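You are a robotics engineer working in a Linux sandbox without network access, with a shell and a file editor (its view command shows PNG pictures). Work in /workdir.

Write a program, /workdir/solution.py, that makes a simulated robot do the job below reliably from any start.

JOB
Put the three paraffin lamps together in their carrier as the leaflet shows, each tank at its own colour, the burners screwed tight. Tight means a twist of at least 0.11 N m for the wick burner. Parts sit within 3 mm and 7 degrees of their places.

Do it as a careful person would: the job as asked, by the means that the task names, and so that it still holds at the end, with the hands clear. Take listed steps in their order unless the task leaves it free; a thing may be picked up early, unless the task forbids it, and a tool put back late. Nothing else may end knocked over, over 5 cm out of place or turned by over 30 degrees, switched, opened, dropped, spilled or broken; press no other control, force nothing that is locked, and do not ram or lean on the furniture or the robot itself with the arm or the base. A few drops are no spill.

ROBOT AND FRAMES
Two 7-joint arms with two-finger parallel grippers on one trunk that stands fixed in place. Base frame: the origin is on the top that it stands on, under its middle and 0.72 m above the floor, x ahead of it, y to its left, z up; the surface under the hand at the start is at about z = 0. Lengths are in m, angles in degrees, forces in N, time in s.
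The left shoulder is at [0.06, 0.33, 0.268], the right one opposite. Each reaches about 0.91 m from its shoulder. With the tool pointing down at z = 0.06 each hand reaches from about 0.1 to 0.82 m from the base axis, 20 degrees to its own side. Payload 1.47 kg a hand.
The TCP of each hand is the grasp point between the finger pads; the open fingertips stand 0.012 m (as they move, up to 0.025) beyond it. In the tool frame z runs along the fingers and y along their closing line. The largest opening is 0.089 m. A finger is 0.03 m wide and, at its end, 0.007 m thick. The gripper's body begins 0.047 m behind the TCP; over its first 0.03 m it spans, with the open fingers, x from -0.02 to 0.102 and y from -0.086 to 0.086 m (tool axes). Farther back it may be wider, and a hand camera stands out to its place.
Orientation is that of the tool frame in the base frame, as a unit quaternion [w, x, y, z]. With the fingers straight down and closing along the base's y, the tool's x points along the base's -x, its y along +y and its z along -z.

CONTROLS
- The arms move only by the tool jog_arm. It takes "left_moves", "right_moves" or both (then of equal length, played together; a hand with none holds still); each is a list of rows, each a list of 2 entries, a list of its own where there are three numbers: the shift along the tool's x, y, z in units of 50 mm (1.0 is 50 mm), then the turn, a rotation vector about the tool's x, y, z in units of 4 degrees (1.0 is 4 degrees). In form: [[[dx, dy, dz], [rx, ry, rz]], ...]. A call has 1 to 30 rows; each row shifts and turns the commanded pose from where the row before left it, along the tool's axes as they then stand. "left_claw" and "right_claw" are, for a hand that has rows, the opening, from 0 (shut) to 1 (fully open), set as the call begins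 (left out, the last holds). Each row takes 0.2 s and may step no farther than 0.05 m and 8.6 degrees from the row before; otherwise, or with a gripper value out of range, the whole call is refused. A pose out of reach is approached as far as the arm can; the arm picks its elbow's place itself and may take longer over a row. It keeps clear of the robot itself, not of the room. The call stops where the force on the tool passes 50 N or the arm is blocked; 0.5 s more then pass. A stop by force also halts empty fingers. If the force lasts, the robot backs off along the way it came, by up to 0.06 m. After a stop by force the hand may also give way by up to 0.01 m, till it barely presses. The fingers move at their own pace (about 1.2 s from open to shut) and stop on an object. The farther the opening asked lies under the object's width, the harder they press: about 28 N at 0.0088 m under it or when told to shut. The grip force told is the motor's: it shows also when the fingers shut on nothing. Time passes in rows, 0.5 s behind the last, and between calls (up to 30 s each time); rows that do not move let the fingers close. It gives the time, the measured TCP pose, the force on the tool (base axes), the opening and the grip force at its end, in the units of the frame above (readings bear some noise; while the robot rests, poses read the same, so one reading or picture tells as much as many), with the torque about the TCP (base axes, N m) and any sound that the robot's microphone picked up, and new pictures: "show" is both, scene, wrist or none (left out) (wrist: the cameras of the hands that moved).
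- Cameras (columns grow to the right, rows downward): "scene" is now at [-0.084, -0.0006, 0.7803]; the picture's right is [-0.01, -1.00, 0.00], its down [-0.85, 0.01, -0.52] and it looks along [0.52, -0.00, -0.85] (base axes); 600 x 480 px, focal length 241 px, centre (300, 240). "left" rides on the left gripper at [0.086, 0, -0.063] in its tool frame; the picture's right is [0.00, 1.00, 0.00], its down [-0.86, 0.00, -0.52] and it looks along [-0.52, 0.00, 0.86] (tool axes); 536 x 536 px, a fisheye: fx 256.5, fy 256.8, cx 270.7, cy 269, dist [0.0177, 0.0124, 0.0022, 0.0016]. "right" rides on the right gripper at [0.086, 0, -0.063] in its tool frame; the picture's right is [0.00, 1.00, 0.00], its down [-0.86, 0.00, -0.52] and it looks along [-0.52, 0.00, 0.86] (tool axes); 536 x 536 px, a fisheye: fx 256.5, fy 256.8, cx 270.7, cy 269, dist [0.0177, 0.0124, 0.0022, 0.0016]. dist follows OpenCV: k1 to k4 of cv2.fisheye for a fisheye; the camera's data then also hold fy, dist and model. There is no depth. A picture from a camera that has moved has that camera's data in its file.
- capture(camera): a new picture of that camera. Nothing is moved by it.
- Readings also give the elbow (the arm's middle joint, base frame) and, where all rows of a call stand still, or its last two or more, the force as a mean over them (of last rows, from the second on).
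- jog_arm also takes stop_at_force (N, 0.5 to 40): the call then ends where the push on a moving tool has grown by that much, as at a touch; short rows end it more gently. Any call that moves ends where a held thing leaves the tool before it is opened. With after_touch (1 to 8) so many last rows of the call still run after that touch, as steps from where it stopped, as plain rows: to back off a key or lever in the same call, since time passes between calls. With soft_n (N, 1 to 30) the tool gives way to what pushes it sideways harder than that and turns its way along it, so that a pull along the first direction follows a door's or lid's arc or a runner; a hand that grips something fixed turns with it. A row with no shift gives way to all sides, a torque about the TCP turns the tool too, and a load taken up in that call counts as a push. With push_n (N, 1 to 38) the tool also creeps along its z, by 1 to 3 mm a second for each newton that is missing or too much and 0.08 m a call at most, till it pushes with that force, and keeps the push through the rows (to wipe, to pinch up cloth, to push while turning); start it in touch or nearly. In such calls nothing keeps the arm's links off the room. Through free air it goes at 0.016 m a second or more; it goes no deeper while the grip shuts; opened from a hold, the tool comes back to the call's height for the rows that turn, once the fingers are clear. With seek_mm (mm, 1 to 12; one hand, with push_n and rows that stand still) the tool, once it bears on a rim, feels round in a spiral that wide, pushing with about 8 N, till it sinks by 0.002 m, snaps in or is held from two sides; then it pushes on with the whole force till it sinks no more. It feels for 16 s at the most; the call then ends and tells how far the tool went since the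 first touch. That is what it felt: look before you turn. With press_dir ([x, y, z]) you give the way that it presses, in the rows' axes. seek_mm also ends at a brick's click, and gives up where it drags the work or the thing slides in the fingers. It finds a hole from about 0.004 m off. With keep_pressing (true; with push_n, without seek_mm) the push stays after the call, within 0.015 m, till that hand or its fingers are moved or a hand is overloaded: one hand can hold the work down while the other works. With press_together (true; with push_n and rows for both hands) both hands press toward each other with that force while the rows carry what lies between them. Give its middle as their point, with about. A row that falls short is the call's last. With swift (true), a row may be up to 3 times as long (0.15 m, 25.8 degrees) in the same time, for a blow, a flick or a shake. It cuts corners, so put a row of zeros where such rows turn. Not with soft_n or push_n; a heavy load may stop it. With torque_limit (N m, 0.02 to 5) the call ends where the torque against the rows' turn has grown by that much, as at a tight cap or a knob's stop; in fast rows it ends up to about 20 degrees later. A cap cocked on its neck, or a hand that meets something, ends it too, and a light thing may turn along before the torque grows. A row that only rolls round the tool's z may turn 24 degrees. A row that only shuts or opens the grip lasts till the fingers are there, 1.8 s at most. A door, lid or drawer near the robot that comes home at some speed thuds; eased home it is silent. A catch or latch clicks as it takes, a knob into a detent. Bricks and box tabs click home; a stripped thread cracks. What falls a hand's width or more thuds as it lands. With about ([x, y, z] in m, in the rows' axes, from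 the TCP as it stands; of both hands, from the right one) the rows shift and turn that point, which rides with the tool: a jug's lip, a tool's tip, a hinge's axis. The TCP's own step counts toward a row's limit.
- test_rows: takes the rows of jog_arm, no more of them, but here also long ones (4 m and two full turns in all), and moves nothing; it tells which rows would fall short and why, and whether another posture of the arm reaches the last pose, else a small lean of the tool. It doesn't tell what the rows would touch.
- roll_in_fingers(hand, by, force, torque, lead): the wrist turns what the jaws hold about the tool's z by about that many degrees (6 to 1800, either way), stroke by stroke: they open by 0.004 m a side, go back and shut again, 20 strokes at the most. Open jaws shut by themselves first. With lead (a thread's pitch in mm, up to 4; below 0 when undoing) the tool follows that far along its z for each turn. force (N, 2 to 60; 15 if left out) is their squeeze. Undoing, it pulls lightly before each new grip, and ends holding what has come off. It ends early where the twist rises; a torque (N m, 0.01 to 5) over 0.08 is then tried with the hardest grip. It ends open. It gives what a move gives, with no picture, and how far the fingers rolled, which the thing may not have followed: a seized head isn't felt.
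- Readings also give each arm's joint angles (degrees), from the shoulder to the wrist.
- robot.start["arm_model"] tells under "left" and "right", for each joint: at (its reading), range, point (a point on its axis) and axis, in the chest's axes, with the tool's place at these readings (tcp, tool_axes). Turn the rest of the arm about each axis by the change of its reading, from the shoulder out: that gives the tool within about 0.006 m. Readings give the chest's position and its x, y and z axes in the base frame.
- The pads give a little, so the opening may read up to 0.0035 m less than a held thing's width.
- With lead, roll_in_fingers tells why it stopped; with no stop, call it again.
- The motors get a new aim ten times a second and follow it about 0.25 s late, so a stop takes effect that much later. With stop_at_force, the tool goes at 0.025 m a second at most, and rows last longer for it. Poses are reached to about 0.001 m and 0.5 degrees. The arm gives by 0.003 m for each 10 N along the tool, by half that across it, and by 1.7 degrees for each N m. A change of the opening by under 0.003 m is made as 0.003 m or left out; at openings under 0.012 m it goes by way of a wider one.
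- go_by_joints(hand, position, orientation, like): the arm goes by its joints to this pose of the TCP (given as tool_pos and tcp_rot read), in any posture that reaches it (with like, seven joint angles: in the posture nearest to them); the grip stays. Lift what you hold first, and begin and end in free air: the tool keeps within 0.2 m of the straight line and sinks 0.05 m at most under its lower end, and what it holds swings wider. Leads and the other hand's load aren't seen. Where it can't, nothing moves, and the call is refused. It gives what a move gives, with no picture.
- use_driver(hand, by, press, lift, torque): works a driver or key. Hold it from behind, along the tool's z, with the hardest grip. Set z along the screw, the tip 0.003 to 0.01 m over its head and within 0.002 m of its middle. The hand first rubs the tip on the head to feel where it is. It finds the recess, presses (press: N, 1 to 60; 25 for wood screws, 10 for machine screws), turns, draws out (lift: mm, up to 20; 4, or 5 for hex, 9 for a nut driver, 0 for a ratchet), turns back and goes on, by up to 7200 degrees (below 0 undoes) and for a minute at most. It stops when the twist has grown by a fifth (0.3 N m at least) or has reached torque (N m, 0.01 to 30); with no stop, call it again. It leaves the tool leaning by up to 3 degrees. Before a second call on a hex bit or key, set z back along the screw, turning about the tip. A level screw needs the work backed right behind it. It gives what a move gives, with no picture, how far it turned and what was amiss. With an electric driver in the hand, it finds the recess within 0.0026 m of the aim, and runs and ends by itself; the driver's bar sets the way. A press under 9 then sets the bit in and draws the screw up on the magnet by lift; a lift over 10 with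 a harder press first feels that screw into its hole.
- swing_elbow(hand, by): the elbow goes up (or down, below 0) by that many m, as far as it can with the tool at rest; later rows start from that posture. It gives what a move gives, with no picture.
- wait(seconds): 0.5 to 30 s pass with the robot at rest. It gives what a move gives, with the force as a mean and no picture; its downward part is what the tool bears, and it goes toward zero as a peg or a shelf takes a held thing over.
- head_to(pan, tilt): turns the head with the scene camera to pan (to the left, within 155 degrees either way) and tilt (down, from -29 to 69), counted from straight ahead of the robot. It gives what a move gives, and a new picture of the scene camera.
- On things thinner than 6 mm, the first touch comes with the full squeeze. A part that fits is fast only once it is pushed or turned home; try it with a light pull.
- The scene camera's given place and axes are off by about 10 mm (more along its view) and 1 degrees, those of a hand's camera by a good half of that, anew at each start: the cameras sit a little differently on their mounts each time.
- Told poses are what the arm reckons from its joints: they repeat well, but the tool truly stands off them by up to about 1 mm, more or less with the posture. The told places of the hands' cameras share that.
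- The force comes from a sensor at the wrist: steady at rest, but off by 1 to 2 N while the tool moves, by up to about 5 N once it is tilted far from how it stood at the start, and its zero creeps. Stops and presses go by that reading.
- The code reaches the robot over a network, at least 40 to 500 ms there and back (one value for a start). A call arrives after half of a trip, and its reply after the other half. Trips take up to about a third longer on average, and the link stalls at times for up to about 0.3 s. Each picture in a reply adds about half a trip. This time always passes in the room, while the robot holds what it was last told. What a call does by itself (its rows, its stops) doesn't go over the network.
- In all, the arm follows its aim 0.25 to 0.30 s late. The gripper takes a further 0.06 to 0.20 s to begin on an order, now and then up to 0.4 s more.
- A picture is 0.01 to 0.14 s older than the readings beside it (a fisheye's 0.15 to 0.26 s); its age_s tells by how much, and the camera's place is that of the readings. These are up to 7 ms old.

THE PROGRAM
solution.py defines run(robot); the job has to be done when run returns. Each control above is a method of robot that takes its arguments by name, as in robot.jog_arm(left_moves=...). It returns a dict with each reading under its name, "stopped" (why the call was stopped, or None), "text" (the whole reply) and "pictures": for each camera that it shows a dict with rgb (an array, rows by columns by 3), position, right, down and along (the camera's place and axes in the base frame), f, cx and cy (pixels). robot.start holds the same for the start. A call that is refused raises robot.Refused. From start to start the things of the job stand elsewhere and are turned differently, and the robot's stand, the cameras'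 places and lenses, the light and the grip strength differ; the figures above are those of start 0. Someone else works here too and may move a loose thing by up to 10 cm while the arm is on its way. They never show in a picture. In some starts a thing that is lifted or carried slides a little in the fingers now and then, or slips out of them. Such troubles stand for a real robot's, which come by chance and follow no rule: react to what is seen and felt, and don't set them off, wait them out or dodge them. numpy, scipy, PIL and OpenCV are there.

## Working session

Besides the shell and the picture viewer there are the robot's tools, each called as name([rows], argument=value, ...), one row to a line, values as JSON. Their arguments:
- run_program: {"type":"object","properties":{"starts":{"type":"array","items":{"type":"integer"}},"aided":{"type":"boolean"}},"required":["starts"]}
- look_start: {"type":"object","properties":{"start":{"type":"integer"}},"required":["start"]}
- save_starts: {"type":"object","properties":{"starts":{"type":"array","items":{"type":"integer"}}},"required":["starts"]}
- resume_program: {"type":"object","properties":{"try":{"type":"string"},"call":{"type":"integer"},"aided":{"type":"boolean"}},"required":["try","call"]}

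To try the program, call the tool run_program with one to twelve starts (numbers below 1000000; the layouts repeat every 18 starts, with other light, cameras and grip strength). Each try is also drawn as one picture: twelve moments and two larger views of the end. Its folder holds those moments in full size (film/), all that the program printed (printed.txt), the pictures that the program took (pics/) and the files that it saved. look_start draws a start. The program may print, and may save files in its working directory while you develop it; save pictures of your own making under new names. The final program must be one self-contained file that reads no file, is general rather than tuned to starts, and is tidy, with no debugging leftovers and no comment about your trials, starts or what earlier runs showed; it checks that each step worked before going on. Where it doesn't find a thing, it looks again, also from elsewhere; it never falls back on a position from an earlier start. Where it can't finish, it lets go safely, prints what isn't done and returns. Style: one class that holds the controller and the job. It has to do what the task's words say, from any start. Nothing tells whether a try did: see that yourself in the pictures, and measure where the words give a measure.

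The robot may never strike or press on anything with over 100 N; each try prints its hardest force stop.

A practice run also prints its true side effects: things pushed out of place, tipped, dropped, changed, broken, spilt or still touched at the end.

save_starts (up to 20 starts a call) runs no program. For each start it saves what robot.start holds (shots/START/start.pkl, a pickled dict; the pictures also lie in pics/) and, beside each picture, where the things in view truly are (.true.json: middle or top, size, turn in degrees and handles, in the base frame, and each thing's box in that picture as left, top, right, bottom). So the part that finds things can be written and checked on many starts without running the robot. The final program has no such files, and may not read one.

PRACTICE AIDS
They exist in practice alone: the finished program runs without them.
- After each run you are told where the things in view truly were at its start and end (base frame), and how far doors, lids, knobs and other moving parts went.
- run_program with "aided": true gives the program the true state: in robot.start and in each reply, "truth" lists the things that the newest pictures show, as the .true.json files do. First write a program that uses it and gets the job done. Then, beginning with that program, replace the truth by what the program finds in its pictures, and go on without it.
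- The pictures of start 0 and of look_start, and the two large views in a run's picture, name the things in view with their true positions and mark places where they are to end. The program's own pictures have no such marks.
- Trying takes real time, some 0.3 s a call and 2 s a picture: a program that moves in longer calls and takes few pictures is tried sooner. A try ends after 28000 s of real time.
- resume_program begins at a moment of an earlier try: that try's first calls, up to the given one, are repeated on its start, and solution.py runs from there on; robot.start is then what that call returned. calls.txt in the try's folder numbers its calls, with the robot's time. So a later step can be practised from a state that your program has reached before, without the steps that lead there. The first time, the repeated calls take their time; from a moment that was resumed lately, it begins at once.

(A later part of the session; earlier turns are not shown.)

```bash
cd /workdir; ls; ls src dev runs; wc -l src/*.py solution.py; cat src/a_head.py src/b_shapes.py
```

```text
dev
pics
runs
shots
solution.py
src
start0
view
dev:
__pycache__
ba.py
base.py
cal.pkl
cal0.py
calall.py
carve1.py
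colours.py
crops.py
data.py
dplan.py
dplan2.py
draw.py
ex1.py
ex2.py
ex3.py
ex4.py
ex5.py
g1.py
g2.py
g3.py
g4.py
geo.py
kin.py
m1.py
m2.py
m3.py
m4.py
mkworld.py
mock.py
p1.py
p2.py
p3.py
pv.py
shapefit.py
sheet.py
sim.py
simlog.py
t_carve.py
t_collect.py
t_job.py
t_log.py
t_probe.py
tclose.py
tplan.py
tpres.py
truth.py
tsurvey.py
v.py
world19.pkl
world20.pkl
world21.pkl
world23.pkl
world24.pkl
world26.pkl
world27.pkl
world28.pkl
world30.pkl
world31.pkl
world33.pkl
world35.pkl

runs:
002_start1
003_start0
004_start0
005_start0
006_start0
007_start0
008_start0
009_start21
009_start33
010_start21
011_start19
011_start20
011_start21
011_start23
011_start24
011_start26
011_start27
011_start28
011_start30
011_start31
011_start33
011_start35
012_start0

src:
a_head.py
b_shapes.py
c_motion.py
d_vision.py
e_job.py
   136 src/a_head.py
   245 src/b_shapes.py
   296 src/c_motion.py
   208 src/d_vision.py
   426 src/e_job.py
  1401 solution.py
  2712 total
"""Assemble three paraffin lamps in their carrier with two arms and their wrist cameras.

Poses are 4 x 4 matrices in the base frame, lengths are in metres and angles in radians unless
a name says otherwise. A part's frame has its origin in the middle of its foot and z along its axis.
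"""
import functools
import itertools
import math
from types import SimpleNamespace as Record

import cv2
import numpy as np
from scipy import ndimage
from scipy.sparse.csgraph import dijkstra
from scipy.spatial import ConvexHull, cKDTree
from scipy.spatial.transform import Rotation

HANDS = ("left", "right")
OTHER = {"left": "right", "right": "left"}
FULL_OPENING = 0.089
PARKED = np.radians([90, -8, -88, 68, 0, 110])
UP = np.array([0.0, 0.0, 1.0])
DOWNWARD = np.diag([-1.0, 1.0, -1.0, 1.0])
CAMERA_MOUNT = np.array([[0, -0.8556, -0.5176, 0.0864], [1, 0, 0, 0], [0, -0.5176, 0.8556, -0.0632], [0, 0, 0, 1]])


def shift(x=0.0, y=0.0, z=0.0):
    pose = np.eye(4)
    pose[:3, 3] = x, y, z
    return pose


def turn(axis, degrees):
    pose = np.eye(4)
    pose[:3, :3] = Rotation.from_euler(axis, degrees, degrees=True).as_matrix()
    return pose


def nudge(step):
    """The pose made of a shift and a rotation vector."""
    pose = shift(*step[:3])
    pose[:3, :3] = Rotation.from_rotvec(step[3:6]).as_matrix()
    return pose


def invert(pose):
    return np.linalg.inv(pose)


def apply(pose, points):
    return np.asarray(points) @ pose[:3, :3].T + pose[:3, 3]


def unit(vectors):
    return vectors / np.maximum(np.linalg.norm(vectors, axis=-1, keepdims=True), 1e-12)


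def angle(a, b):
    """Degrees between two directions."""
    return np.degrees(np.arccos(np.clip(np.sum(unit(a) * unit(b), -1), -1, 1)))


def heading(vector):
    return math.degrees(math.atan2(vector[1], vector[0]))


def blend(start, end, share):
    """The pose part way along the straight line and the shortest turn between two poses."""
    pose = start @ nudge(np.r_[0, 0, 0, share * Rotation.from_matrix(start[:3, :3].T @ end[:3, :3]).as_rotvec()])
    pose[:3, 3] += share * (end[:3, 3] - start[:3, 3])
    return pose


def box(x, y, z, colour=None, bevel=0.0):
    """A box between the given limits."""
    low, high = np.array([x, y, z], float).T
    half = (high - low) / 2
    corners = [signs * (half - bevel * cut) for signs in itertools.product((-1, 1), repeat=3) for cut in 1 - np.eye(3)]
    return Record(pose=shift(*(low + high) / 2), half=half, round=False, colour=colour, corners=np.array(corners))


def rod(profile, colour=None):
    """A body turned about the z axis from pairs of radius and height."""
    radii, heights = np.array(profile, float).T
    middle, around = (heights[0] + heights[-1]) / 2, np.linspace(0, 2 * np.pi, 28, endpoint=False)
    corners = [(1.004 * r * math.cos(a), 1.004 * r * math.sin(a), z - middle) for r, z in profile for a in around]
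    return Record(pose=shift(z=middle), half=np.array([radii.max(), radii.max(), heights[-1] - middle]), round=True,
                  colour=colour, corners=np.array(corners))


def tube(radius, z0, z1, colour=None):
    return rod([(radius, z0), (radius, z1)], colour)


def placed(pose, solids):
    return [Record(**{**vars(solid), "pose": pose @ solid.pose}) for solid in solids]


def distance(points, solids, limit=0.1):
    """Signed distance from points to the nearest solid, not told beyond the limit."""
    flat = points.reshape(-1, 3)
    best = np.full(len(flat), float(limit))
    low, high = flat.min(0), flat.max(0)
    for solid in solids:
        axes, middle = solid.pose[:3, :3], solid.pose[:3, 3]
        reach = np.abs(axes) @ solid.half + limit
        if np.any(middle - reach > high) or np.any(middle + reach < low):
            continue
        near = np.flatnonzero(np.abs(flat[:, 2] - middle[2]) < reach[2])
        local = np.abs((flat[near] - middle) @ axes)
        if solid.round:
            local[:, 0], local[:, 1] = np.hypot(local[:, 0], local[:, 1]), -1.0
        local -= solid.half
        gap = np.linalg.norm(np.maximum(local, 0), axis=1) + np.minimum(local.max(1, initial=-1), 0)
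        best[near] = np.minimum(best[near], gap)
    return best.reshape(points.shape[:-1])


def fingertip(opening):
    """How far the fingertips stand beyond the TCP at this opening."""
    return math.sqrt(0.055 ** 2 - (0.035465 - (FULL_OPENING - opening) / 2) ** 2) - 0.030


def gripper_balls(opening):
    """Rows of x, y, z and radius that fill the gripper, in the tool frame."""
    tip, half, wide = fingertip(opening), opening / 2, 0.0563 + 0.356 * opening
    side = [(x, half + 0.0035, tip - z, 0.0035)
            for x in (-0.0125, -0.006, 0, 0.006, 0.0125) for z in (0.0035, 0.011, 0.019, 0.027, 0.035)]
    side += [(x, half + 0.0065, tip - z, 0.006) for x in (-0.004, 0.004) for z in (0.015, 0.025, 0.035)]
    side += [(0, y, z, 0.015) for y, z in np.linspace((half + 0.007, tip - 0.052), (wide - 0.014, -0.058), 3)]
    side += [(0.006, 0.028, z, 0.031) for z in (-0.076, -0.1, -0.125)]
    side += [(-0.032, 0.015, -0.1, 0.028), (0, 0.045, -0.16, 0.016)]
    middle = [(0.006, 0, -0.076, 0.029), (0, 0, -0.15, 0.047), (0.093, 0, -0.072, 0.022), (0.093, 0, -0.085, 0.022),
              (0.068, 0, -0.1, 0.012), (0.048, 0, -0.113, 0.012)]
    side = np.array(side)
    return np.vstack([side, side * [1, -1, 1, 1], middle])


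PAINTS = ("red", "green", "blue")
COLOURS = (*PAINTS, "brass", "copper", "black", "white", "board", "glass", "rim", None)
POCKETS = {"red": 0.096, "green": 0.0, "blue": -0.096}
SLOTS = (-0.088, 0.0, 0.088)
SHAPES = {
    **{paint + " tank": [
        box((-0.0267, 0.0267), (-0.0267, 0.0267), (0, 0.04), paint, 0.0023), tube(0.012, 0.04, 0.046, "brass"),
        tube(0.0075, 0.046, 0.0461, "black"), box((0.027, 0.0374), (-0.0098, 0.0098), (0.02, 0.04), "brass"),
        box((0.0292, 0.0348), (-0.0052, 0.0052), (0.04, 0.0401), "black")] for paint in PAINTS},
    "burner": [tube(0.0027, 0, 0.0203, "white"), tube(0.0065, 0.0203, 0.027, "brass"), tube(0.0119, 0.027, 0.035, "brass"),
               tube(0.0211, 0.035, 0.0464, "brass"), tube(0.004, 0.0464, 0.057, "brass"), tube(0.0031, 0.057, 0.06, "black")],
    "dome": [rod([(0.0131, 0), (0.0131, 0.0194), (0.0088, 0.0251)], "copper"), tube(0.0056, 0.0251, 0.0252, "black")],
    "reflector": [box((-0.0008, 0.0008), (-0.0049, 0.0049), (0, 0.042), "brass"),
                  *placed(shift(z=0.0665) @ turn("y", 90), [tube(0.0261, -0.0015, 0.0015), tube(0.0264, 0, 0.0001, "rim")])],
    "chimney": [rod([(0.0182, 0), (0.0187, 0.011)], "glass"),
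                rod([(0.0187, 0.011), (0.022, 0.025), (0.0228, 0.035), (0.0223, 0.041), (0.02, 0.051), (0.0156, 0.066)], "glass"),
                rod([(0.0156, 0.066), (0.0148, 0.096)], "glass"), tube(0.0136, 0.096, 0.0961, "rim")],
    "carrier": [box((-0.05, 0.05), (-0.15, 0.15), (0, 0.0283)),
                *[box((-0.03, 0.03), (y - 0.004, y + 0.004), (0.028, 0.052)) for y in (-0.141, 0.141)],
                *[box((-0.0484, -0.0372), (y - 0.029, y + 0.029), (0.0283, 0.0285), paint) for paint, y in POCKETS.items()]],
    "leaflet": [box((0, 0.195), (-0.21, 0.21), (0, 0.001), "white"),
                *placed(turn("y", 29), [box((0, 0.002), (-0.21, 0.21), (0, 0.305), "white"),
                                        box((0.002, 0.06), (-0.2, 0.2), (0.04, 0.26))])],
    "rack": [box((-0.128, 0.128), (-0.051, 0.153), (0, 0.008), "board"), box((-0.12, 0.12), (-0.02, 0.02), (0, 0.038)),
             *[solid for x in SLOTS for solid in placed(shift(x), [tube(0.007, 0.038, 0.0381, "black")])]],
    "rail": [box((-0.127, 0.127), (-0.029, 0.173), (0, 0.008), "board"), box((-0.121, 0.121), (-0.016, 0.016), (0, 0.025))],
    "room": [box((-2, 2), (-2, 2), (-1, 0)), box((-2, 2), (-1, -0.62), (0, 0.25)), box((-2, 2), (-1, -0.595), (0.222, 0.25)),
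             box((-2, 2), (-1, -0.635), (0, 0.6)), box((-2, 2), (-1, -0.665), (0, 2)),
             box((-2, -0.42), (-1, -0.5), (0, 2)), box((0.5, 2), (-1, -0.5), (0, 2))],
    "stand": [tube(0.055, 0, 0.1), box((-0.12, 0.088), (-0.04, 0.04), (0.08, 0.125)),
              box((-0.25, -0.04), (-0.08, 0.08), (0.68, 0.9)),
              *placed(shift(0.005, 0, 0.11) @ turn("y", -13), [tube(0.03, 0, 0.7)]),
              *[solid for y in (-0.33, 0.33) for solid in placed(shift(0.06, y), [
                  tube(0.066, 0, 0.012), tube(0.048, 0, 0.15), box((-0.11, 0), (-0.03, 0.03), (0, 0.06))])]],
}
# The colour and blob size by which a part is spotted, the height of its middle, the tilts at which it can come to rest,
# and the likeness that is enough to believe in it.
LOOKS = {
    **{paint + " tank": Record(colour=paint, size=0.022, middle=0.022, tilts=(0, 90), enough=0.5) for paint in PAINTS},
    "burner": Record(colour="brass", size=0.013, middle=0.04, tilts=(0, 62, 148), enough=0.32),
    "dome": Record(colour="copper", size=0.009, middle=0.012, tilts=(0, 90, 180), enough=0.5),
    "chimney": Record(colour="glass", size=0.012, middle=0.04, tilts=(0, 98), enough=0.42),
    "reflector": Record(colour="white", size=0.018, middle=0.0665, tilts=(90,), enough=0.3),
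}
# The steps in the leaflet's order. A part is held at a height on its axis, across one of its sides (spin, offset, width).
# Its seat is given on its base; it enters that by so much, and is pushed with so many newtons till the slack or less is left.
STEPS = {
    "tank": Record(sides=((0, 0, 0.0541), (90, 0.005, 0.0641)), spins=2, height=0.029,
                   base="carrier", seat=shift(-0.0045, 0, 0.014), entry=0.0145, push=12, slack=0.005),
    "burner": Record(sides=((0, 0, 0.0422),), spins=18, height=0.042,
                     base="tank", seat=shift(z=0.019), entry=0.027, push=5, slack=0.012),
    "dome": Record(sides=((0, 0, 0.0269),), spins=18, height=0.0185,
                   base="burner", seat=shift(z=0.038), entry=0.022, push=4, slack=0.004),
    "reflector": Record(sides=((90, 0, 0.003),), spins=2, height=0.068,
                        base="tank", seat=shift(0.032, 0, 0.022), entry=0.018, push=5, slack=0.008),
    "chimney": Record(sides=((0, 0, 0.0296),), spins=18, height=0.083,
                      base="burner", seat=shift(z=0.038), entry=0.025, push=4, slack=0.004),
}
HOVER = 0.06
SPARE = 0.01
TIGHTENING = 0.16
CELL = 0.004
FLOOR_PLAN = np.stack(np.meshgrid(np.arange(-0.16, 0.8, CELL), np.arange(-0.84, 0.84, CELL), indexing="ij"), -1)


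@functools.cache
def mesh(kind):
    """Face planes of a shape's convex pieces, and points along their edges with the two faces that meet there."""
    planes, starts, rows = [], [], []
    for solid in SHAPES[kind]:
        hull = ConvexHull(apply(solid.pose, solid.corners))
        faces, index = np.unique(hull.equations.round(7), axis=0, return_inverse=True)
        starts.append(len(planes))
        planes.extend(faces)
        spacing = max(0.002, solid.half.max() / 20)
        for face, (corners, neighbours) in enumerate(zip(hull.simplices, hull.neighbors)):
            for k, neighbour in enumerate(neighbours):
                if solid.colour and index[face] < index[neighbour]:
                    a, b = hull.points[np.delete(corners, k)]
                    count = max(round(np.linalg.norm(b - a) / spacing), int(solid.round))
                    rows += [(*(a + (b - a) * (i + 0.5) / count), *(b - a), *solid.pose[:3, 3], starts[-1] + index[face],
                              starts[-1] + index[neighbour], COLOURS.index(solid.colour)) for i in range(count)]
    rows, corners = np.reshape(rows, (-1, 12)), np.vstack([apply(s.pose, s.corners) for s in SHAPES[kind]])
    return Record(planes=np.array(planes), starts=starts, colours=np.array([COLOURS.index(s.colour) for s in SHAPES[kind]]),
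                  points=rows[:, :3], along=rows[:, 3:6], middles=rows[:, 6:9], faces=rows[:, 9:11].astype(int),
                  colour=rows[:, 11].astype(int), corners=corners, radius=np.linalg.norm(corners, axis=1).max())


def depths(kind, eye, rays):
    """How far rays from the eye run before they enter each piece of a shape, all in the shape's frame."""
    shape = mesh(kind)
    toward = rays @ shape.planes[:, :3].T + 1e-12
    reach = -(shape.planes[:, :3] @ eye + shape.planes[:, 3]) / toward
    enter = np.maximum.reduceat(np.where(toward < 0, reach, 0), shape.starts, 1)
    leave = np.minimum.reduceat(np.where(toward > 0, reach, np.inf), shape.starts, 1)
    return np.where(enter < leave, enter, np.inf)


def outline(kind, eye):
    """Points of a shape's colour borders as seen from the eye, with their outward directions and colours."""
    shape = mesh(kind)
    facing = (shape.planes[:, :3] @ eye + shape.planes[:, 3] > 0)[shape.faces]
    on = facing[:, 0] != facing[:, 1]
    points, colours = shape.points[on], shape.colour[on]
    outward = unit(np.cross(points - eye, shape.along[on]))
    outward *= np.sign(np.sum(outward * (points - shape.middles[on]), 1, keepdims=True))
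    beside = depths(kind, eye, unit(points + 0.0004 * outward - eye))
    nearest = beside.min(1)
    merged = np.isfinite(nearest) & (shape.colours[beside.argmin(1)] == colours)
    keep = ~merged & (nearest > np.linalg.norm(points - eye, axis=1) - 0.001)
    untinted = np.where(colours == COLOURS.index("glass"), 0.0027, 0)[:, None]
    return (points - untinted * outward)[keep], outward[keep], colours[keep]


def project(view, points):
    """Pixels at which a fisheye view shows these points."""
    local = (np.asarray(points) - view.pose[:3, 3]) @ view.pose[:3, :3]
    radius = np.hypot(local[..., 0], local[..., 1])
    off_axis = np.minimum(np.arctan2(radius, local[..., 2]), 1.6)
    bent = off_axis * np.polyval(view.lens, off_axis ** 2)
    return local[..., :2] * (bent / np.maximum(radius, 1e-12))[..., None] * view.focal + view.centre


def sample(image, pixels):
    """Interpolated values of an image at a two-dimensional array of pixels."""
    return cv2.remap(image, pixels.astype(np.float32), None, cv2.INTER_LINEAR) / np.float32(255)


def ramp(values, low, high):
    return np.clip((values - low) / (high - low), 0, 1)


def colour_maps(rgb):
    """How much each pixel looks like each of the COLOURS."""
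    soft = cv2.GaussianBlur(rgb.astype(np.float32), (0, 0), 0.7)
    red, green, blue = np.log(soft + 8).transpose(2, 0, 1)
    u, v, light = red - green, green - blue, soft.max(2)
    cool, hue = -u - 0.5 * v, cv2.GaussianBlur(ramp(0.5 * v - u, -0.2, 0.2), (0, 0), 1)
    maps = {
        "red": ramp(u - 1.4 * np.maximum(v, 0), 0.2, 0.6),
        "green": ramp(np.minimum(-u, 3 * v), 0, 0.35),
        "blue": ramp(-v - 0.3 * u, -0.04, 0.3),
        "brass": np.maximum(ramp(v - 0.3 * np.maximum(u - 0.3, 0), 0.34, 0.7),
                            ramp(v - u, 0.13, 0.3) * ramp(u, -0.08, 0) * ramp(light, 130, 190)),
        "copper": ramp(np.minimum(np.minimum(u - 0.1, 1.6 * v), u - 0.5 * v + 0.15), 0.2, 0.5),
        "black": ramp(light, 100, 30),
        "white": ramp(cool, -0.2, -0.05) * ramp(light, 40, 80),
        "board": 1 - hue,
        "glass": hue,
        "rim": ramp(cv2.morphologyEx(cool, cv2.MORPH_TOPHAT, np.ones((9, 9), np.uint8)), 0.02, 0.3) * ramp(light, 30, 60),
    }
    return np.array([255 * maps[colour] for colour in COLOURS[:-1]], np.uint8)


def find_borders(view, points, outward, colours, reach):
    """Look across each outline point, as far as the reach, for the border of its colour.

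    Gives the outward offsets in pixels, how clear each border is, and the metres that a pixel spans there.
    """
    pixel = np.linalg.norm(points - view.pose[:3, 3], axis=1) / view.focal[0]
    span = int(2 * max(reach / pixel.mean(), 1.5))
    steps = np.arange(-span - 8, span + 9) / 2
    at = project(view, points)
    across = at[:, None] + steps[:, None] * (project(view, points + outward * pixel[:, None]) - at)[:, None]
    height, width = view.rgb.shape[:2]
    level = sample(view.maps.reshape(-1, width), np.clip(across, 0, height - 1) + np.outer(colours, [0, height])[:, None])
    rgb = sample(view.rgb, across)
    sharp = np.linalg.norm(rgb[:, 6:-10] - rgb[:, 10:-6], axis=2)
    drop = np.maximum(level[:, 4:-12], level[:, 6:-10]) - np.minimum(level[:, 10:-6], level[:, 12:-4])
    clear = ramp(drop, 0, np.where(colours == COLOURS.index("board"), 0.12, 0.6)[:, None])
    response = clear * sharp / (sharp + 0.5)
    faint, line = colours == COLOURS.index("glass"), colours == COLOURS.index("rim")
    response[faint] = np.maximum(level[faint, :-16] - level[faint, 16:], 0)
    response[line] = level[line, 8:-8]
    clear[faint], clear[line] = ramp(response[faint], 0, 0.12), ramp(response[line], 0, 0.25)
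    steps, rows = steps[8:-8], np.arange(len(points))
    peak = (response * (1 - 2 * (steps / span) ** 2)).argmax(1)
    weights = np.maximum(response - 0.5 * response[rows, peak, None], 0) * (np.abs(steps - steps[peak, None]) < 2.1)
    return weights @ steps / (weights.sum(1) + 1e-9), clear[rows, peak], pixel


def peaks(score, count, apart):
    """The highest cells of a score over the floor plan, as rows of x and y."""
    tops = np.argwhere((score == ndimage.maximum_filter(score, int(2 * apart / CELL) + 1)) & (score > 0))
    return FLOOR_PLAN[tuple(tops[np.argsort(-score[tuple(tops.T)])[:count]].T)]


def patch_mean(plan, x, y, yaw):
    """For each cell of a plan, its mean over a rectangle that is given in a frame turned by the yaw."""
    size = int(1.5 * np.abs([x, y]).max() / CELL)
    cells = np.stack(np.meshgrid(*[np.arange(-size, size + 1) * CELL] * 2, indexing="ij"), -1) @ turn("z", yaw)[:2, :2]
    inside = np.all((cells >= [x[0], y[0]]) & (cells <= [x[1], y[1]]), 2)
    return cv2.filter2D(plan, -1, inside / inside.sum(), borderType=cv2.BORDER_CONSTANT)


def resting_poses(kind, spot, ground):
    """Ways in which a part may stand or lie with its middle over a spot."""
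    look, square = LOOKS[kind], kind.endswith("tank")
    for lean in look.tilts:
        for yaw in range(0, 360, 30 if square or lean % 180 else 360):
            for spin in (90, 180, 270) if square and lean else (0,):
                pose = shift(*spot) @ turn("z", yaw) @ turn("y", lean) @ turn("z", spin) @ shift(z=-look.middle)
                yield shift(z=ground - apply(pose, mesh(kind).corners)[:, 2].min()) @ pose


def middle(part):
    return apply(part.pose, UP * LOOKS[part.kind].middle)


def family(kind):
    return kind.split()[-1]


def tilt(pose):
    return angle(pose[:3, 2], UP)


def level(pose):
    """The upright pose with the same origin and heading."""
    return shift(*pose[:3, 3]) @ turn("z", heading(pose[:3, 0]))


def spins(kind):
    """Turns about its axis under which a part fits its seat alike."""
    count = 1 if family(kind) == "tank" else STEPS[kind].spins
    return [turn("z", 360 * i / count) for i in range(count)]


def is_at(part, pose, reach=0.003, degrees=7.0):
    offset = invert(pose) @ part.pose
    facing = {"tank": offset[0, 0], "reflector": abs(offset[0, 0])}.get(family(part.kind), 1)
    return np.linalg.norm(offset[:3, 3]) < reach and min(offset[2, 2], facing) > math.cos(math.radians(degrees))


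def grips(kind, side, pitch, depth=0.008, aside=0.0):
    """Tool poses, in a part's frame, that hold it across a side, so deep between the fingers and so far off their middle."""
    step, (spin, offset, width) = STEPS[family(kind)], side
    return [shift(offset, 0, step.height) @ turn("z", spin + 360 * i / step.spins) @ DOWNWARD @ turn("y", pitch)
            @ shift(aside, 0, depth - fingertip(width)) for i in range(step.spins)]


class Stuck(Exception):
    """The job can't go on."""
```

```bash
cd /workdir; cat src/c_motion.py
```

```text
class LampJob:
    """The controller and the job."""

    def __init__(self, robot):
        self.robot = robot
        self.reading = robot.start
        self.random = np.random.default_rng(0)
        self.arms = {hand: self.build_arm(hand) for hand in HANDS}
        self.things = [Record(kind="stand", pose=np.eye(4))]
        self.room, self.carrier = Record(kind="room", pose=None), Record(kind="carrier", pose=None)
        self.places = [Record(step=step, paint=paint, kind=f"{paint} tank" if step == "tank" else step, part=None)
                       for step in STEPS for paint in PAINTS]
        self.unexplored = True
        self.held = {hand: None for hand in HANDS}
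        self.correction = {hand: np.eye(4) for hand in HANDS}

    # Readings and commands

    def command(self, name, **arguments):
        reply = getattr(self.robot, name)(**arguments)
        if "left_tool_pos" in reply:
            self.reading = reply
        return reply

    def tool(self, hand):
        w, x, y, z = self.reading[hand + "_tcp_rot"]
        return nudge(np.r_[self.reading[hand + "_tool_pos"], Rotation.from_quat([x, y, z, w]).as_rotvec()])

    def joints(self, hand):
        return np.radians(self.reading[hand + "_joint angles"])

    def opening(self, hand):
        return float(np.clip(self.reading[hand + "_gripper_width"], 0, FULL_OPENING))

    def set_opening(self, hand, opening, **options):
        return self.command("jog_arm", **{hand + "_moves": [[[0, 0, 0], [0, 0, 0]]],
                                          hand + "_claw": float(np.clip(opening / FULL_OPENING, 0, 1))}, **options)

    def glide(self, hand, *goals, step=0.025, **options):
        """Move the tool along straight lines through some poses. Tells whether it got there without being stopped."""
        poses = [self.tool(hand)]
        for start, goal in zip(poses + list(goals), goals):
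            way = invert(start) @ goal
            swing = np.degrees(Rotation.from_matrix(way[:3, :3]).magnitude())
            count = min(int(max(np.linalg.norm(way[:3, 3]) / step, swing / 6)) + 1, 30 // len(goals))
            poses += [blend(start, goal, (i + 1) / count) for i in range(count)]
        steps = [invert(a) @ b for a, b in zip(poses, poses[1:])]
        rows = [[(s[:3, 3] / 0.05).tolist(), (Rotation.from_matrix(s[:3, :3]).as_rotvec(degrees=True) / 4).tolist()]
                for s in steps]
        return not self.command("jog_arm", **{hand + "_moves": rows}, **options)["stopped"]

    def rise(self, hand, by):
        return self.glide(hand, shift(z=by) @ self.tool(hand))

    # Kinematics

    def build_arm(self, hand):
        """Joint twists, balls that fill the links, and a table of postures to start searches from."""
        model, chest = self.robot.start["arm_model"][hand], np.array(self.robot.start["chest position"])
        points, axes = np.array(model["point"]) + chest, unit(np.array(model["axis"], float))
        twists = np.zeros((7, 4, 4))
        twists[:, :3, :3] = np.cross(np.eye(3), axes[:, None])
        twists[:, :3, 3] = -np.cross(axes, points)
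        tool = shift(*(np.array(model["tcp"]) + chest))
        tool[:3, :3] = Rotation.from_matrix(np.array(model["tool_axes"]).T).as_matrix()
        shoulder, elbow, wrist, flange = points[[1, 3, 4, 6]]
        upper, fore = unit(points[2] - shoulder), axes[4] * np.sign((wrist - elbow) @ axes[4])
        a, b, c = axes[[1, 3, 5]] * np.array([[1], [-1], [-1]]) * (1 if hand == "right" else -1)
        bend = wrist - 0.3425 * fore
        spine = [(shoulder * [1, 1, 0], 0, 0), (shoulder, 0, 0.05), (shoulder + 0.065 * a, 1, 0.052),
                 (shoulder + 0.06 * a + 0.118 * upper, 2, 0.052), (shoulder + 0.11 * upper - 0.005 * a, 2, 0.052),
                 (shoulder + 0.21 * upper, 2, 0.046),
                 (0.4 * elbow + 0.6 * (shoulder + 0.255 * upper) - 0.014 * b, 3, 0.046), (elbow - 0.017 * b, 3, 0.046), (elbow + 0.068 * b, 3, 0.045),
                 (bend + 0.098 * fore + 0.062 * b, 4, 0.043), (bend + 0.09 * fore, 4, 0.045), (bend + 0.185 * fore, 4, 0.042),
                 (wrist + 0.05 * c - 0.085 * fore, 5, 0.033), (wrist + 0.048 * c, 5, 0.039), (wrist - 0.022 * c, 5, 0.042),
                 (flange - 0.1 * tool[:3, 2] - 0.006 * c, 6, 0.047), (flange, 6, 0.042)]
        balls = np.array([(*point, 1, radius + 0.005, link) for (p, _, _), (q, link, radius) in zip(spine, spine[1:])
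                          for point in np.linspace(q, p, int(np.linalg.norm(q - p) / 0.045) + 1, endpoint=False)])
        arm = Record(at=np.radians(model["at"]), limits=np.radians(model["range"]).T, points=points, axes=axes,
                     twists=twists, tool=tool, balls=balls[:, :4], radii=balls[:, 4], link=balls[:, 5].astype(int))
        seeds = self.random.normal([0, -0.2, 0, 2.1, 0, 1.3, 0], [1.2, 0.7, 0.7, 0.6, 0.9, 0.7, 0], (40000, 7))
        arm.seeds = seeds[np.all((seeds > arm.limits[0]) & (seeds < arm.limits[1]), 1)]
        arm.seed_tools = self.links(arm, arm.seeds)[:, 7] @ tool
        arm.seed_tree = cKDTree(np.c_[arm.seed_tools[:, :3, 3], 0.25 * arm.seed_tools[:, :3, 2]])
        return arm

    @staticmethod
    def links(arm, postures):
        """How each link has moved from the model's posture, for a batch of postures."""
        frames = np.tile(np.eye(4), (len(postures), 8, 1, 1))
        for j, twist in enumerate(arm.twists):
            a = (postures[:, j] - arm.at[j])[:, None, None]
            frames[:, j + 1] = frames[:, j] @ (np.eye(4) + np.sin(a) * twist + (1 - np.cos(a)) * (twist @ twist))
        return frames

    def solve(self, arm, goals, postures, rounds=14):
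        """Damped inverse kinematics for a batch. Gives the postures and which of them reach their goals."""
        for _ in range(rounds):
            frames = self.links(arm, postures)
            tools = frames[:, 7] @ arm.tool
            axes = np.einsum("njab,jb->nja", frames[:, :7, :3, :3], arm.axes)
            points = np.einsum("njab,jb->nja", frames[:, :7, :3, :3], arm.points) + frames[:, :7, :3, 3]
            twist = np.cross(tools[:, :3, :3], goals[:, :3, :3], axis=1).sum(2) / 2
            error = np.c_[goals[:, :3, 3] - tools[:, :3, 3], 0.3 * twist]
            jacobian = np.concatenate([np.cross(axes, tools[:, None, :3, 3] - points), 0.3 * axes], 2)
            normal = jacobian.transpose(0, 2, 1) @ jacobian + 2e-4 * np.eye(6)
            step = (jacobian @ np.linalg.solve(normal, error[..., None]))[..., 0]
            step *= 0.4 / np.maximum(np.abs(step).max(1, keepdims=True), 0.4)
            postures = np.clip(postures + step, arm.limits[0] + 0.03, arm.limits[1] - 0.03)
        return postures, np.abs(tools - goals).max((1, 2)) < 5e-4

    def seeds(self, hand, goals, count):
        arm = self.arms[hand]
        index = arm.seed_tree.query(np.c_[goals[:, :3, 3], 0.25 * goals[:, :3, 2]], count - 1)[1]
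        present = np.broadcast_to(self.joints(hand), (len(goals), 1, 7))
        postures = np.concatenate([arm.seeds[index], present], 1)
        tools = (self.links(arm, postures.reshape(-1, 7))[:, 7] @ arm.tool).reshape(len(goals), count, 4, 4)
        along = np.einsum("ksab,ka->ksb", tools[..., :3, :2], goals[:, :3, 0])
        roll = np.arctan2(along[..., 1], along[..., 0]) * np.sign(arm.axes[6] @ arm.tool[:3, 2])
        postures[..., 6] = (postures[..., 6] + roll + np.pi) % (2 * np.pi) - np.pi
        return postures.reshape(-1, 7)

    # Keeping clear

    def solids(self, without=()):
        """Everything on and around the table that isn't in a hand."""
        loose = [t for t in self.things if not any(t is u for u in (*without, *self.held.values()))]
        unknown = [box((-1, 1), (-1, 1), (0, 0.095))] if self.unexplored else []
        return [solid for thing in loose for solid in placed(thing.pose, SHAPES[thing.kind])] + unknown

    def surroundings(self, hand, without=(), parked=True):
        """What a hand has to keep clear of: the things, and the other arm as it stands or will stand when parked."""
        other = OTHER[hand]
        balls = self.robot_balls(other, np.r_[PARKED, self.joints(other)[6]] if parked else self.joints(other))
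        return Record(solids=self.solids(without), balls=balls[balls[:, 3] > 0.01])

    def hand_balls(self, hand, opening=None):
        """Balls that fill the gripper and what it holds, in the tool frame."""
        balls = gripper_balls(self.opening(hand) if opening is None else opening)
        part = self.held[hand]
        if part is None:
            return balls
        load = [(*apply(part.grip @ s.pose, point), s.half.min()) for s in SHAPES[part.kind]
                for point in np.array(np.meshgrid(*[np.unique([h, 0, -h]) for h in s.half - s.half.min()])).reshape(3, -1).T]
        return np.vstack([balls, load])

    def robot_balls(self, hand, posture):
        """Balls that fill an arm and its gripper, in the base frame."""
        arm, balls = self.arms[hand], gripper_balls(self.opening(hand))
        frames = self.links(arm, posture[None])[0]
        tool = self.tool(hand) if np.array_equal(posture, self.joints(hand)) else frames[7] @ arm.tool
        return np.vstack([np.c_[np.einsum("mab,mb->ma", frames[arm.link, :3], arm.balls), arm.radii],
                          np.c_[apply(tool, balls[:, :3]), balls[:, 3]]])

    @staticmethod
    def room_at(centres, around, limit):
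        """Free space around points, not told beyond the limit."""
        balls = around.balls
        squares = (centres ** 2).sum(-1)[..., None] - 2 * centres @ balls[:, :3].T + (balls[:, :3] ** 2).sum(1)
        return np.minimum(distance(centres, around.solids, limit), (np.sqrt(np.maximum(squares, 0)) - balls[:, 3]).min(-1) - 0.015)

    def hand_gaps(self, tools, balls, around):
        """Free space around each ball of the hand, for a batch of tool poses."""
        return self.room_at(balls[:, :3] @ tools[:, :3, :3].transpose(0, 2, 1) + tools[:, None, :3, 3], around, 0.07) - balls[:, 3]

    def arm_gaps(self, arm, frames, around):
        """Free space around the moving links, toward the room, the other arm and the arm's own trunk."""
        centres = np.einsum("nmab,mb->nma", frames[:, arm.link, :3], arm.balls)
        moving, inner, outer = arm.link > 0, arm.link <= 2, arm.link >= 5
        gaps = self.room_at(centres[:, moving], around, 0.12)
        bulk = gripper_balls(FULL_OPENING)
        bulk = bulk[bulk[:, 3] > 0.01]
        tools = frames[:, 7] @ arm.tool
        ends = np.concatenate([centres[:, outer], bulk[:, :3] @ tools[:, :3, :3].transpose(0, 2, 1) + tools[:, None, :3, 3]], 1)
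        own = (np.linalg.norm(ends[:, :, None] - centres[:, None, inner], axis=3) - arm.radii[inner]).min(2)
        return np.c_[gaps - arm.radii[moving], own - np.r_[arm.radii[outer], bulk[:, 3] + 0.008]]

    def rate(self, hand, paths, balls, around, margin=0.001, tries=14):
        """Best postures for each candidate path of tool poses, and its cost (infinite where it can't be done)."""
        arm, paths = self.arms[hand], np.array(paths)
        count, length = paths.shape[:2]
        gaps = self.hand_gaps(paths.reshape(-1, 4, 4), balls, around).reshape(count, -1)
        scale = np.tile(0.002 + 0.3 * balls[:, 3], length)
        costs = np.where(gaps.min(1) > margin, 3 * np.exp(-np.maximum(gaps, 0) / scale).max(1), np.inf)
        costs += 0.2 * np.exp(-np.maximum(gaps, 0) / scale).sum(1) / length
        best = np.zeros((count, length, 7))
        free = np.flatnonzero(np.isfinite(costs))
        if len(free) == 0:
            return best, costs
        postures, chain, strain = self.seeds(hand, paths[free, 0], tries), [], 0
        for i in range(length):
            postures, reached = self.solve(arm, np.repeat(paths[free, i], tries, 0), postures, 8 if i else 16)
            room = self.arm_gaps(arm, self.links(arm, postures), around).min(1)
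            slack = np.minimum(postures - arm.limits[0], arm.limits[1] - postures)
            here = (6 * np.exp(-np.maximum(room, 0) / 0.015) + 4 * np.exp(-slack / 0.08).sum(1)
                    + 0.3 * postures[:, 2] ** 2 + 0.1 * postures[:, 4] ** 2 + 2 * np.exp(-(postures[:, 5] / 0.3) ** 2))
            strain = np.maximum(strain, np.where(reached & (room > 0.004) & (slack.min(1) > 0.05), here, np.inf))
            chain.append(postures)
        strain = strain + 0.12 * np.abs(chain[0] - self.joints(hand)) @ [2, 2, 2, 2, 2, 2, 1]
        pick = np.arange(len(free)) * tries + strain.reshape(-1, tries).argmin(1)
        best[free], costs[free] = np.stack(chain, 1)[pick], costs[free] + strain[pick]
        return best, costs

    def route(self, hand, goal, samples):
        """Postures that lead to the goal posture by straight moves of the joints, or None."""
        arm, around, balls = self.arms[hand], self.surroundings(hand, parked=False), self.hand_balls(hand)
        start = self.joints(hand)

        def gaps(postures):
            frames = self.links(arm, postures)
            tools = frames[:, 7] @ arm.tool
            return np.c_[self.hand_gaps(tools, balls, around), self.arm_gaps(arm, frames, around)], tools

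        end_gaps, ends = gaps(np.array([start, goal]))
        steepest = angle(ends[:, :3, 2], -UP).max() + (15 if self.held[hand] else 60)

        def is_free(a, b):
            postures = np.linspace(a, b, int(np.abs(b - a).max() / 0.03) + 2)
            room, tools = gaps(postures)
            away = np.abs(postures[:, None] - [start, goal]).max(2)[..., None]
            needed = np.minimum(0.018, (end_gaps - 0.002 + 0.02 * away).min(1))
            return np.all(room > needed) and angle(tools[:, :3, 2], -UP).max() < steepest

        if is_free(start, goal):
            return [goal]
        shares = np.r_[0, 1, 0, 1, self.random.uniform(0, 1, samples)]
        spread = np.r_[0, 0, 0, 0, self.random.uniform(0, 0.12, samples)]
        lifts = np.r_[0.06, 0.06, 0.15, 0.15, self.random.uniform(0.03, 0.3, samples)]
        seeds = start + shares[:, None] * (goal - start) + 5 * spread[:, None] * self.random.normal(size=(len(shares), 7))
        goals = self.links(arm, seeds)[:, 7] @ arm.tool
        for pose, share, wide, lift in zip(goals, shares, spread, lifts):
            line = blend(ends[0], ends[1], share)
            axis = np.cross(pose[:3, 2], line[:3, 2])
            pose[:] = nudge(np.r_[0, 0, 0, unit(axis) * np.radians(angle(pose[:3, 2], line[:3, 2]))]) @ pose
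            pose[:3, 3] = line[:3, 3] + lift * UP + wide * self.random.normal(size=3) * [1, 1, 0]
        postures, reached = self.solve(arm, goals, seeds)
        nodes = np.vstack([start, goal, postures[reached & (gaps(postures)[0].min(1) > 0.01)]])
        lengths = np.linalg.norm((nodes[:, None] - nodes) * [1, 1, 1, 1, 0.7, 0.7, 0.3], axis=2) + 0.3
        cleared = {(0, 1): False}
        for _ in range(4 * samples):
            for (i, j), free in cleared.items():
                if not free:
                    lengths[i, j] = lengths[j, i] = 0
            before, way = dijkstra(lengths, indices=1, return_predecessors=True)[1], [0]
            while before[way[-1]] >= 0:
                way.append(before[way[-1]])
            if len(way) == 1:
                break
            for edge in (tuple(sorted(pair)) for pair in zip(way, way[1:])):
                if edge not in cleared:
                    cleared[edge] = is_free(*nodes[list(edge)])
                if not cleared[edge]:
                    break
            else:
                return list(nodes[way[1:]])
        return None

    def travel(self, hand, goal):
        """Go to a posture through free air, in hops short enough to stay on the checked way."""
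        arm = self.arms[hand]
        for samples in (30, 100, 200):
            way = self.route(hand, goal, samples)
            if way is None:
                continue
            try:
                for a, b in zip([self.joints(hand)] + way, way):
                    hops = int(np.max(np.abs(b - a) / [1, 0.8, 1, 0.8, 1.2, 1, 2.6])) + 1
                    for posture in np.linspace(a, b, hops + 1)[1:]:
                        pose = self.links(arm, posture[None])[0, 7] @ arm.tool
                        x, y, z, w = Rotation.from_matrix(pose[:3, :3]).as_quat().tolist()
                        if self.command("go_by_joints", hand=hand, position=pose[:3, 3].tolist(), orientation=[w, x, y, z],
                                        like=np.degrees(posture).tolist())["stopped"]:
                            return False
                return True
            except self.robot.Refused:
                continue
        return False

    def go_to_best(self, hand, poses, penalties=0.0, margin=0.012):
        """Go to the most convenient of several tool poses. Gives its index, or None."""
        self.park(OTHER[hand])
        postures, costs = self.rate(hand, [[pose] for pose in poses], self.hand_balls(hand), self.surroundings(hand), margin)
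        costs = costs + penalties
        for i in np.argsort(costs)[:4]:
            if np.isfinite(costs[i]) and self.travel(hand, postures[i, 0]):
                return i
        return None

    def park(self, hand):
        """Raise an arm out of the other's way, with its shoulder turned to the back."""
        return self.is_parked(hand) or self.travel(hand, np.r_[PARKED, self.joints(hand)[6]])

    def is_parked(self, hand):
        return np.abs(PARKED - self.joints(hand)[:6])[[1, 3, 5]].max() < 0.05
```

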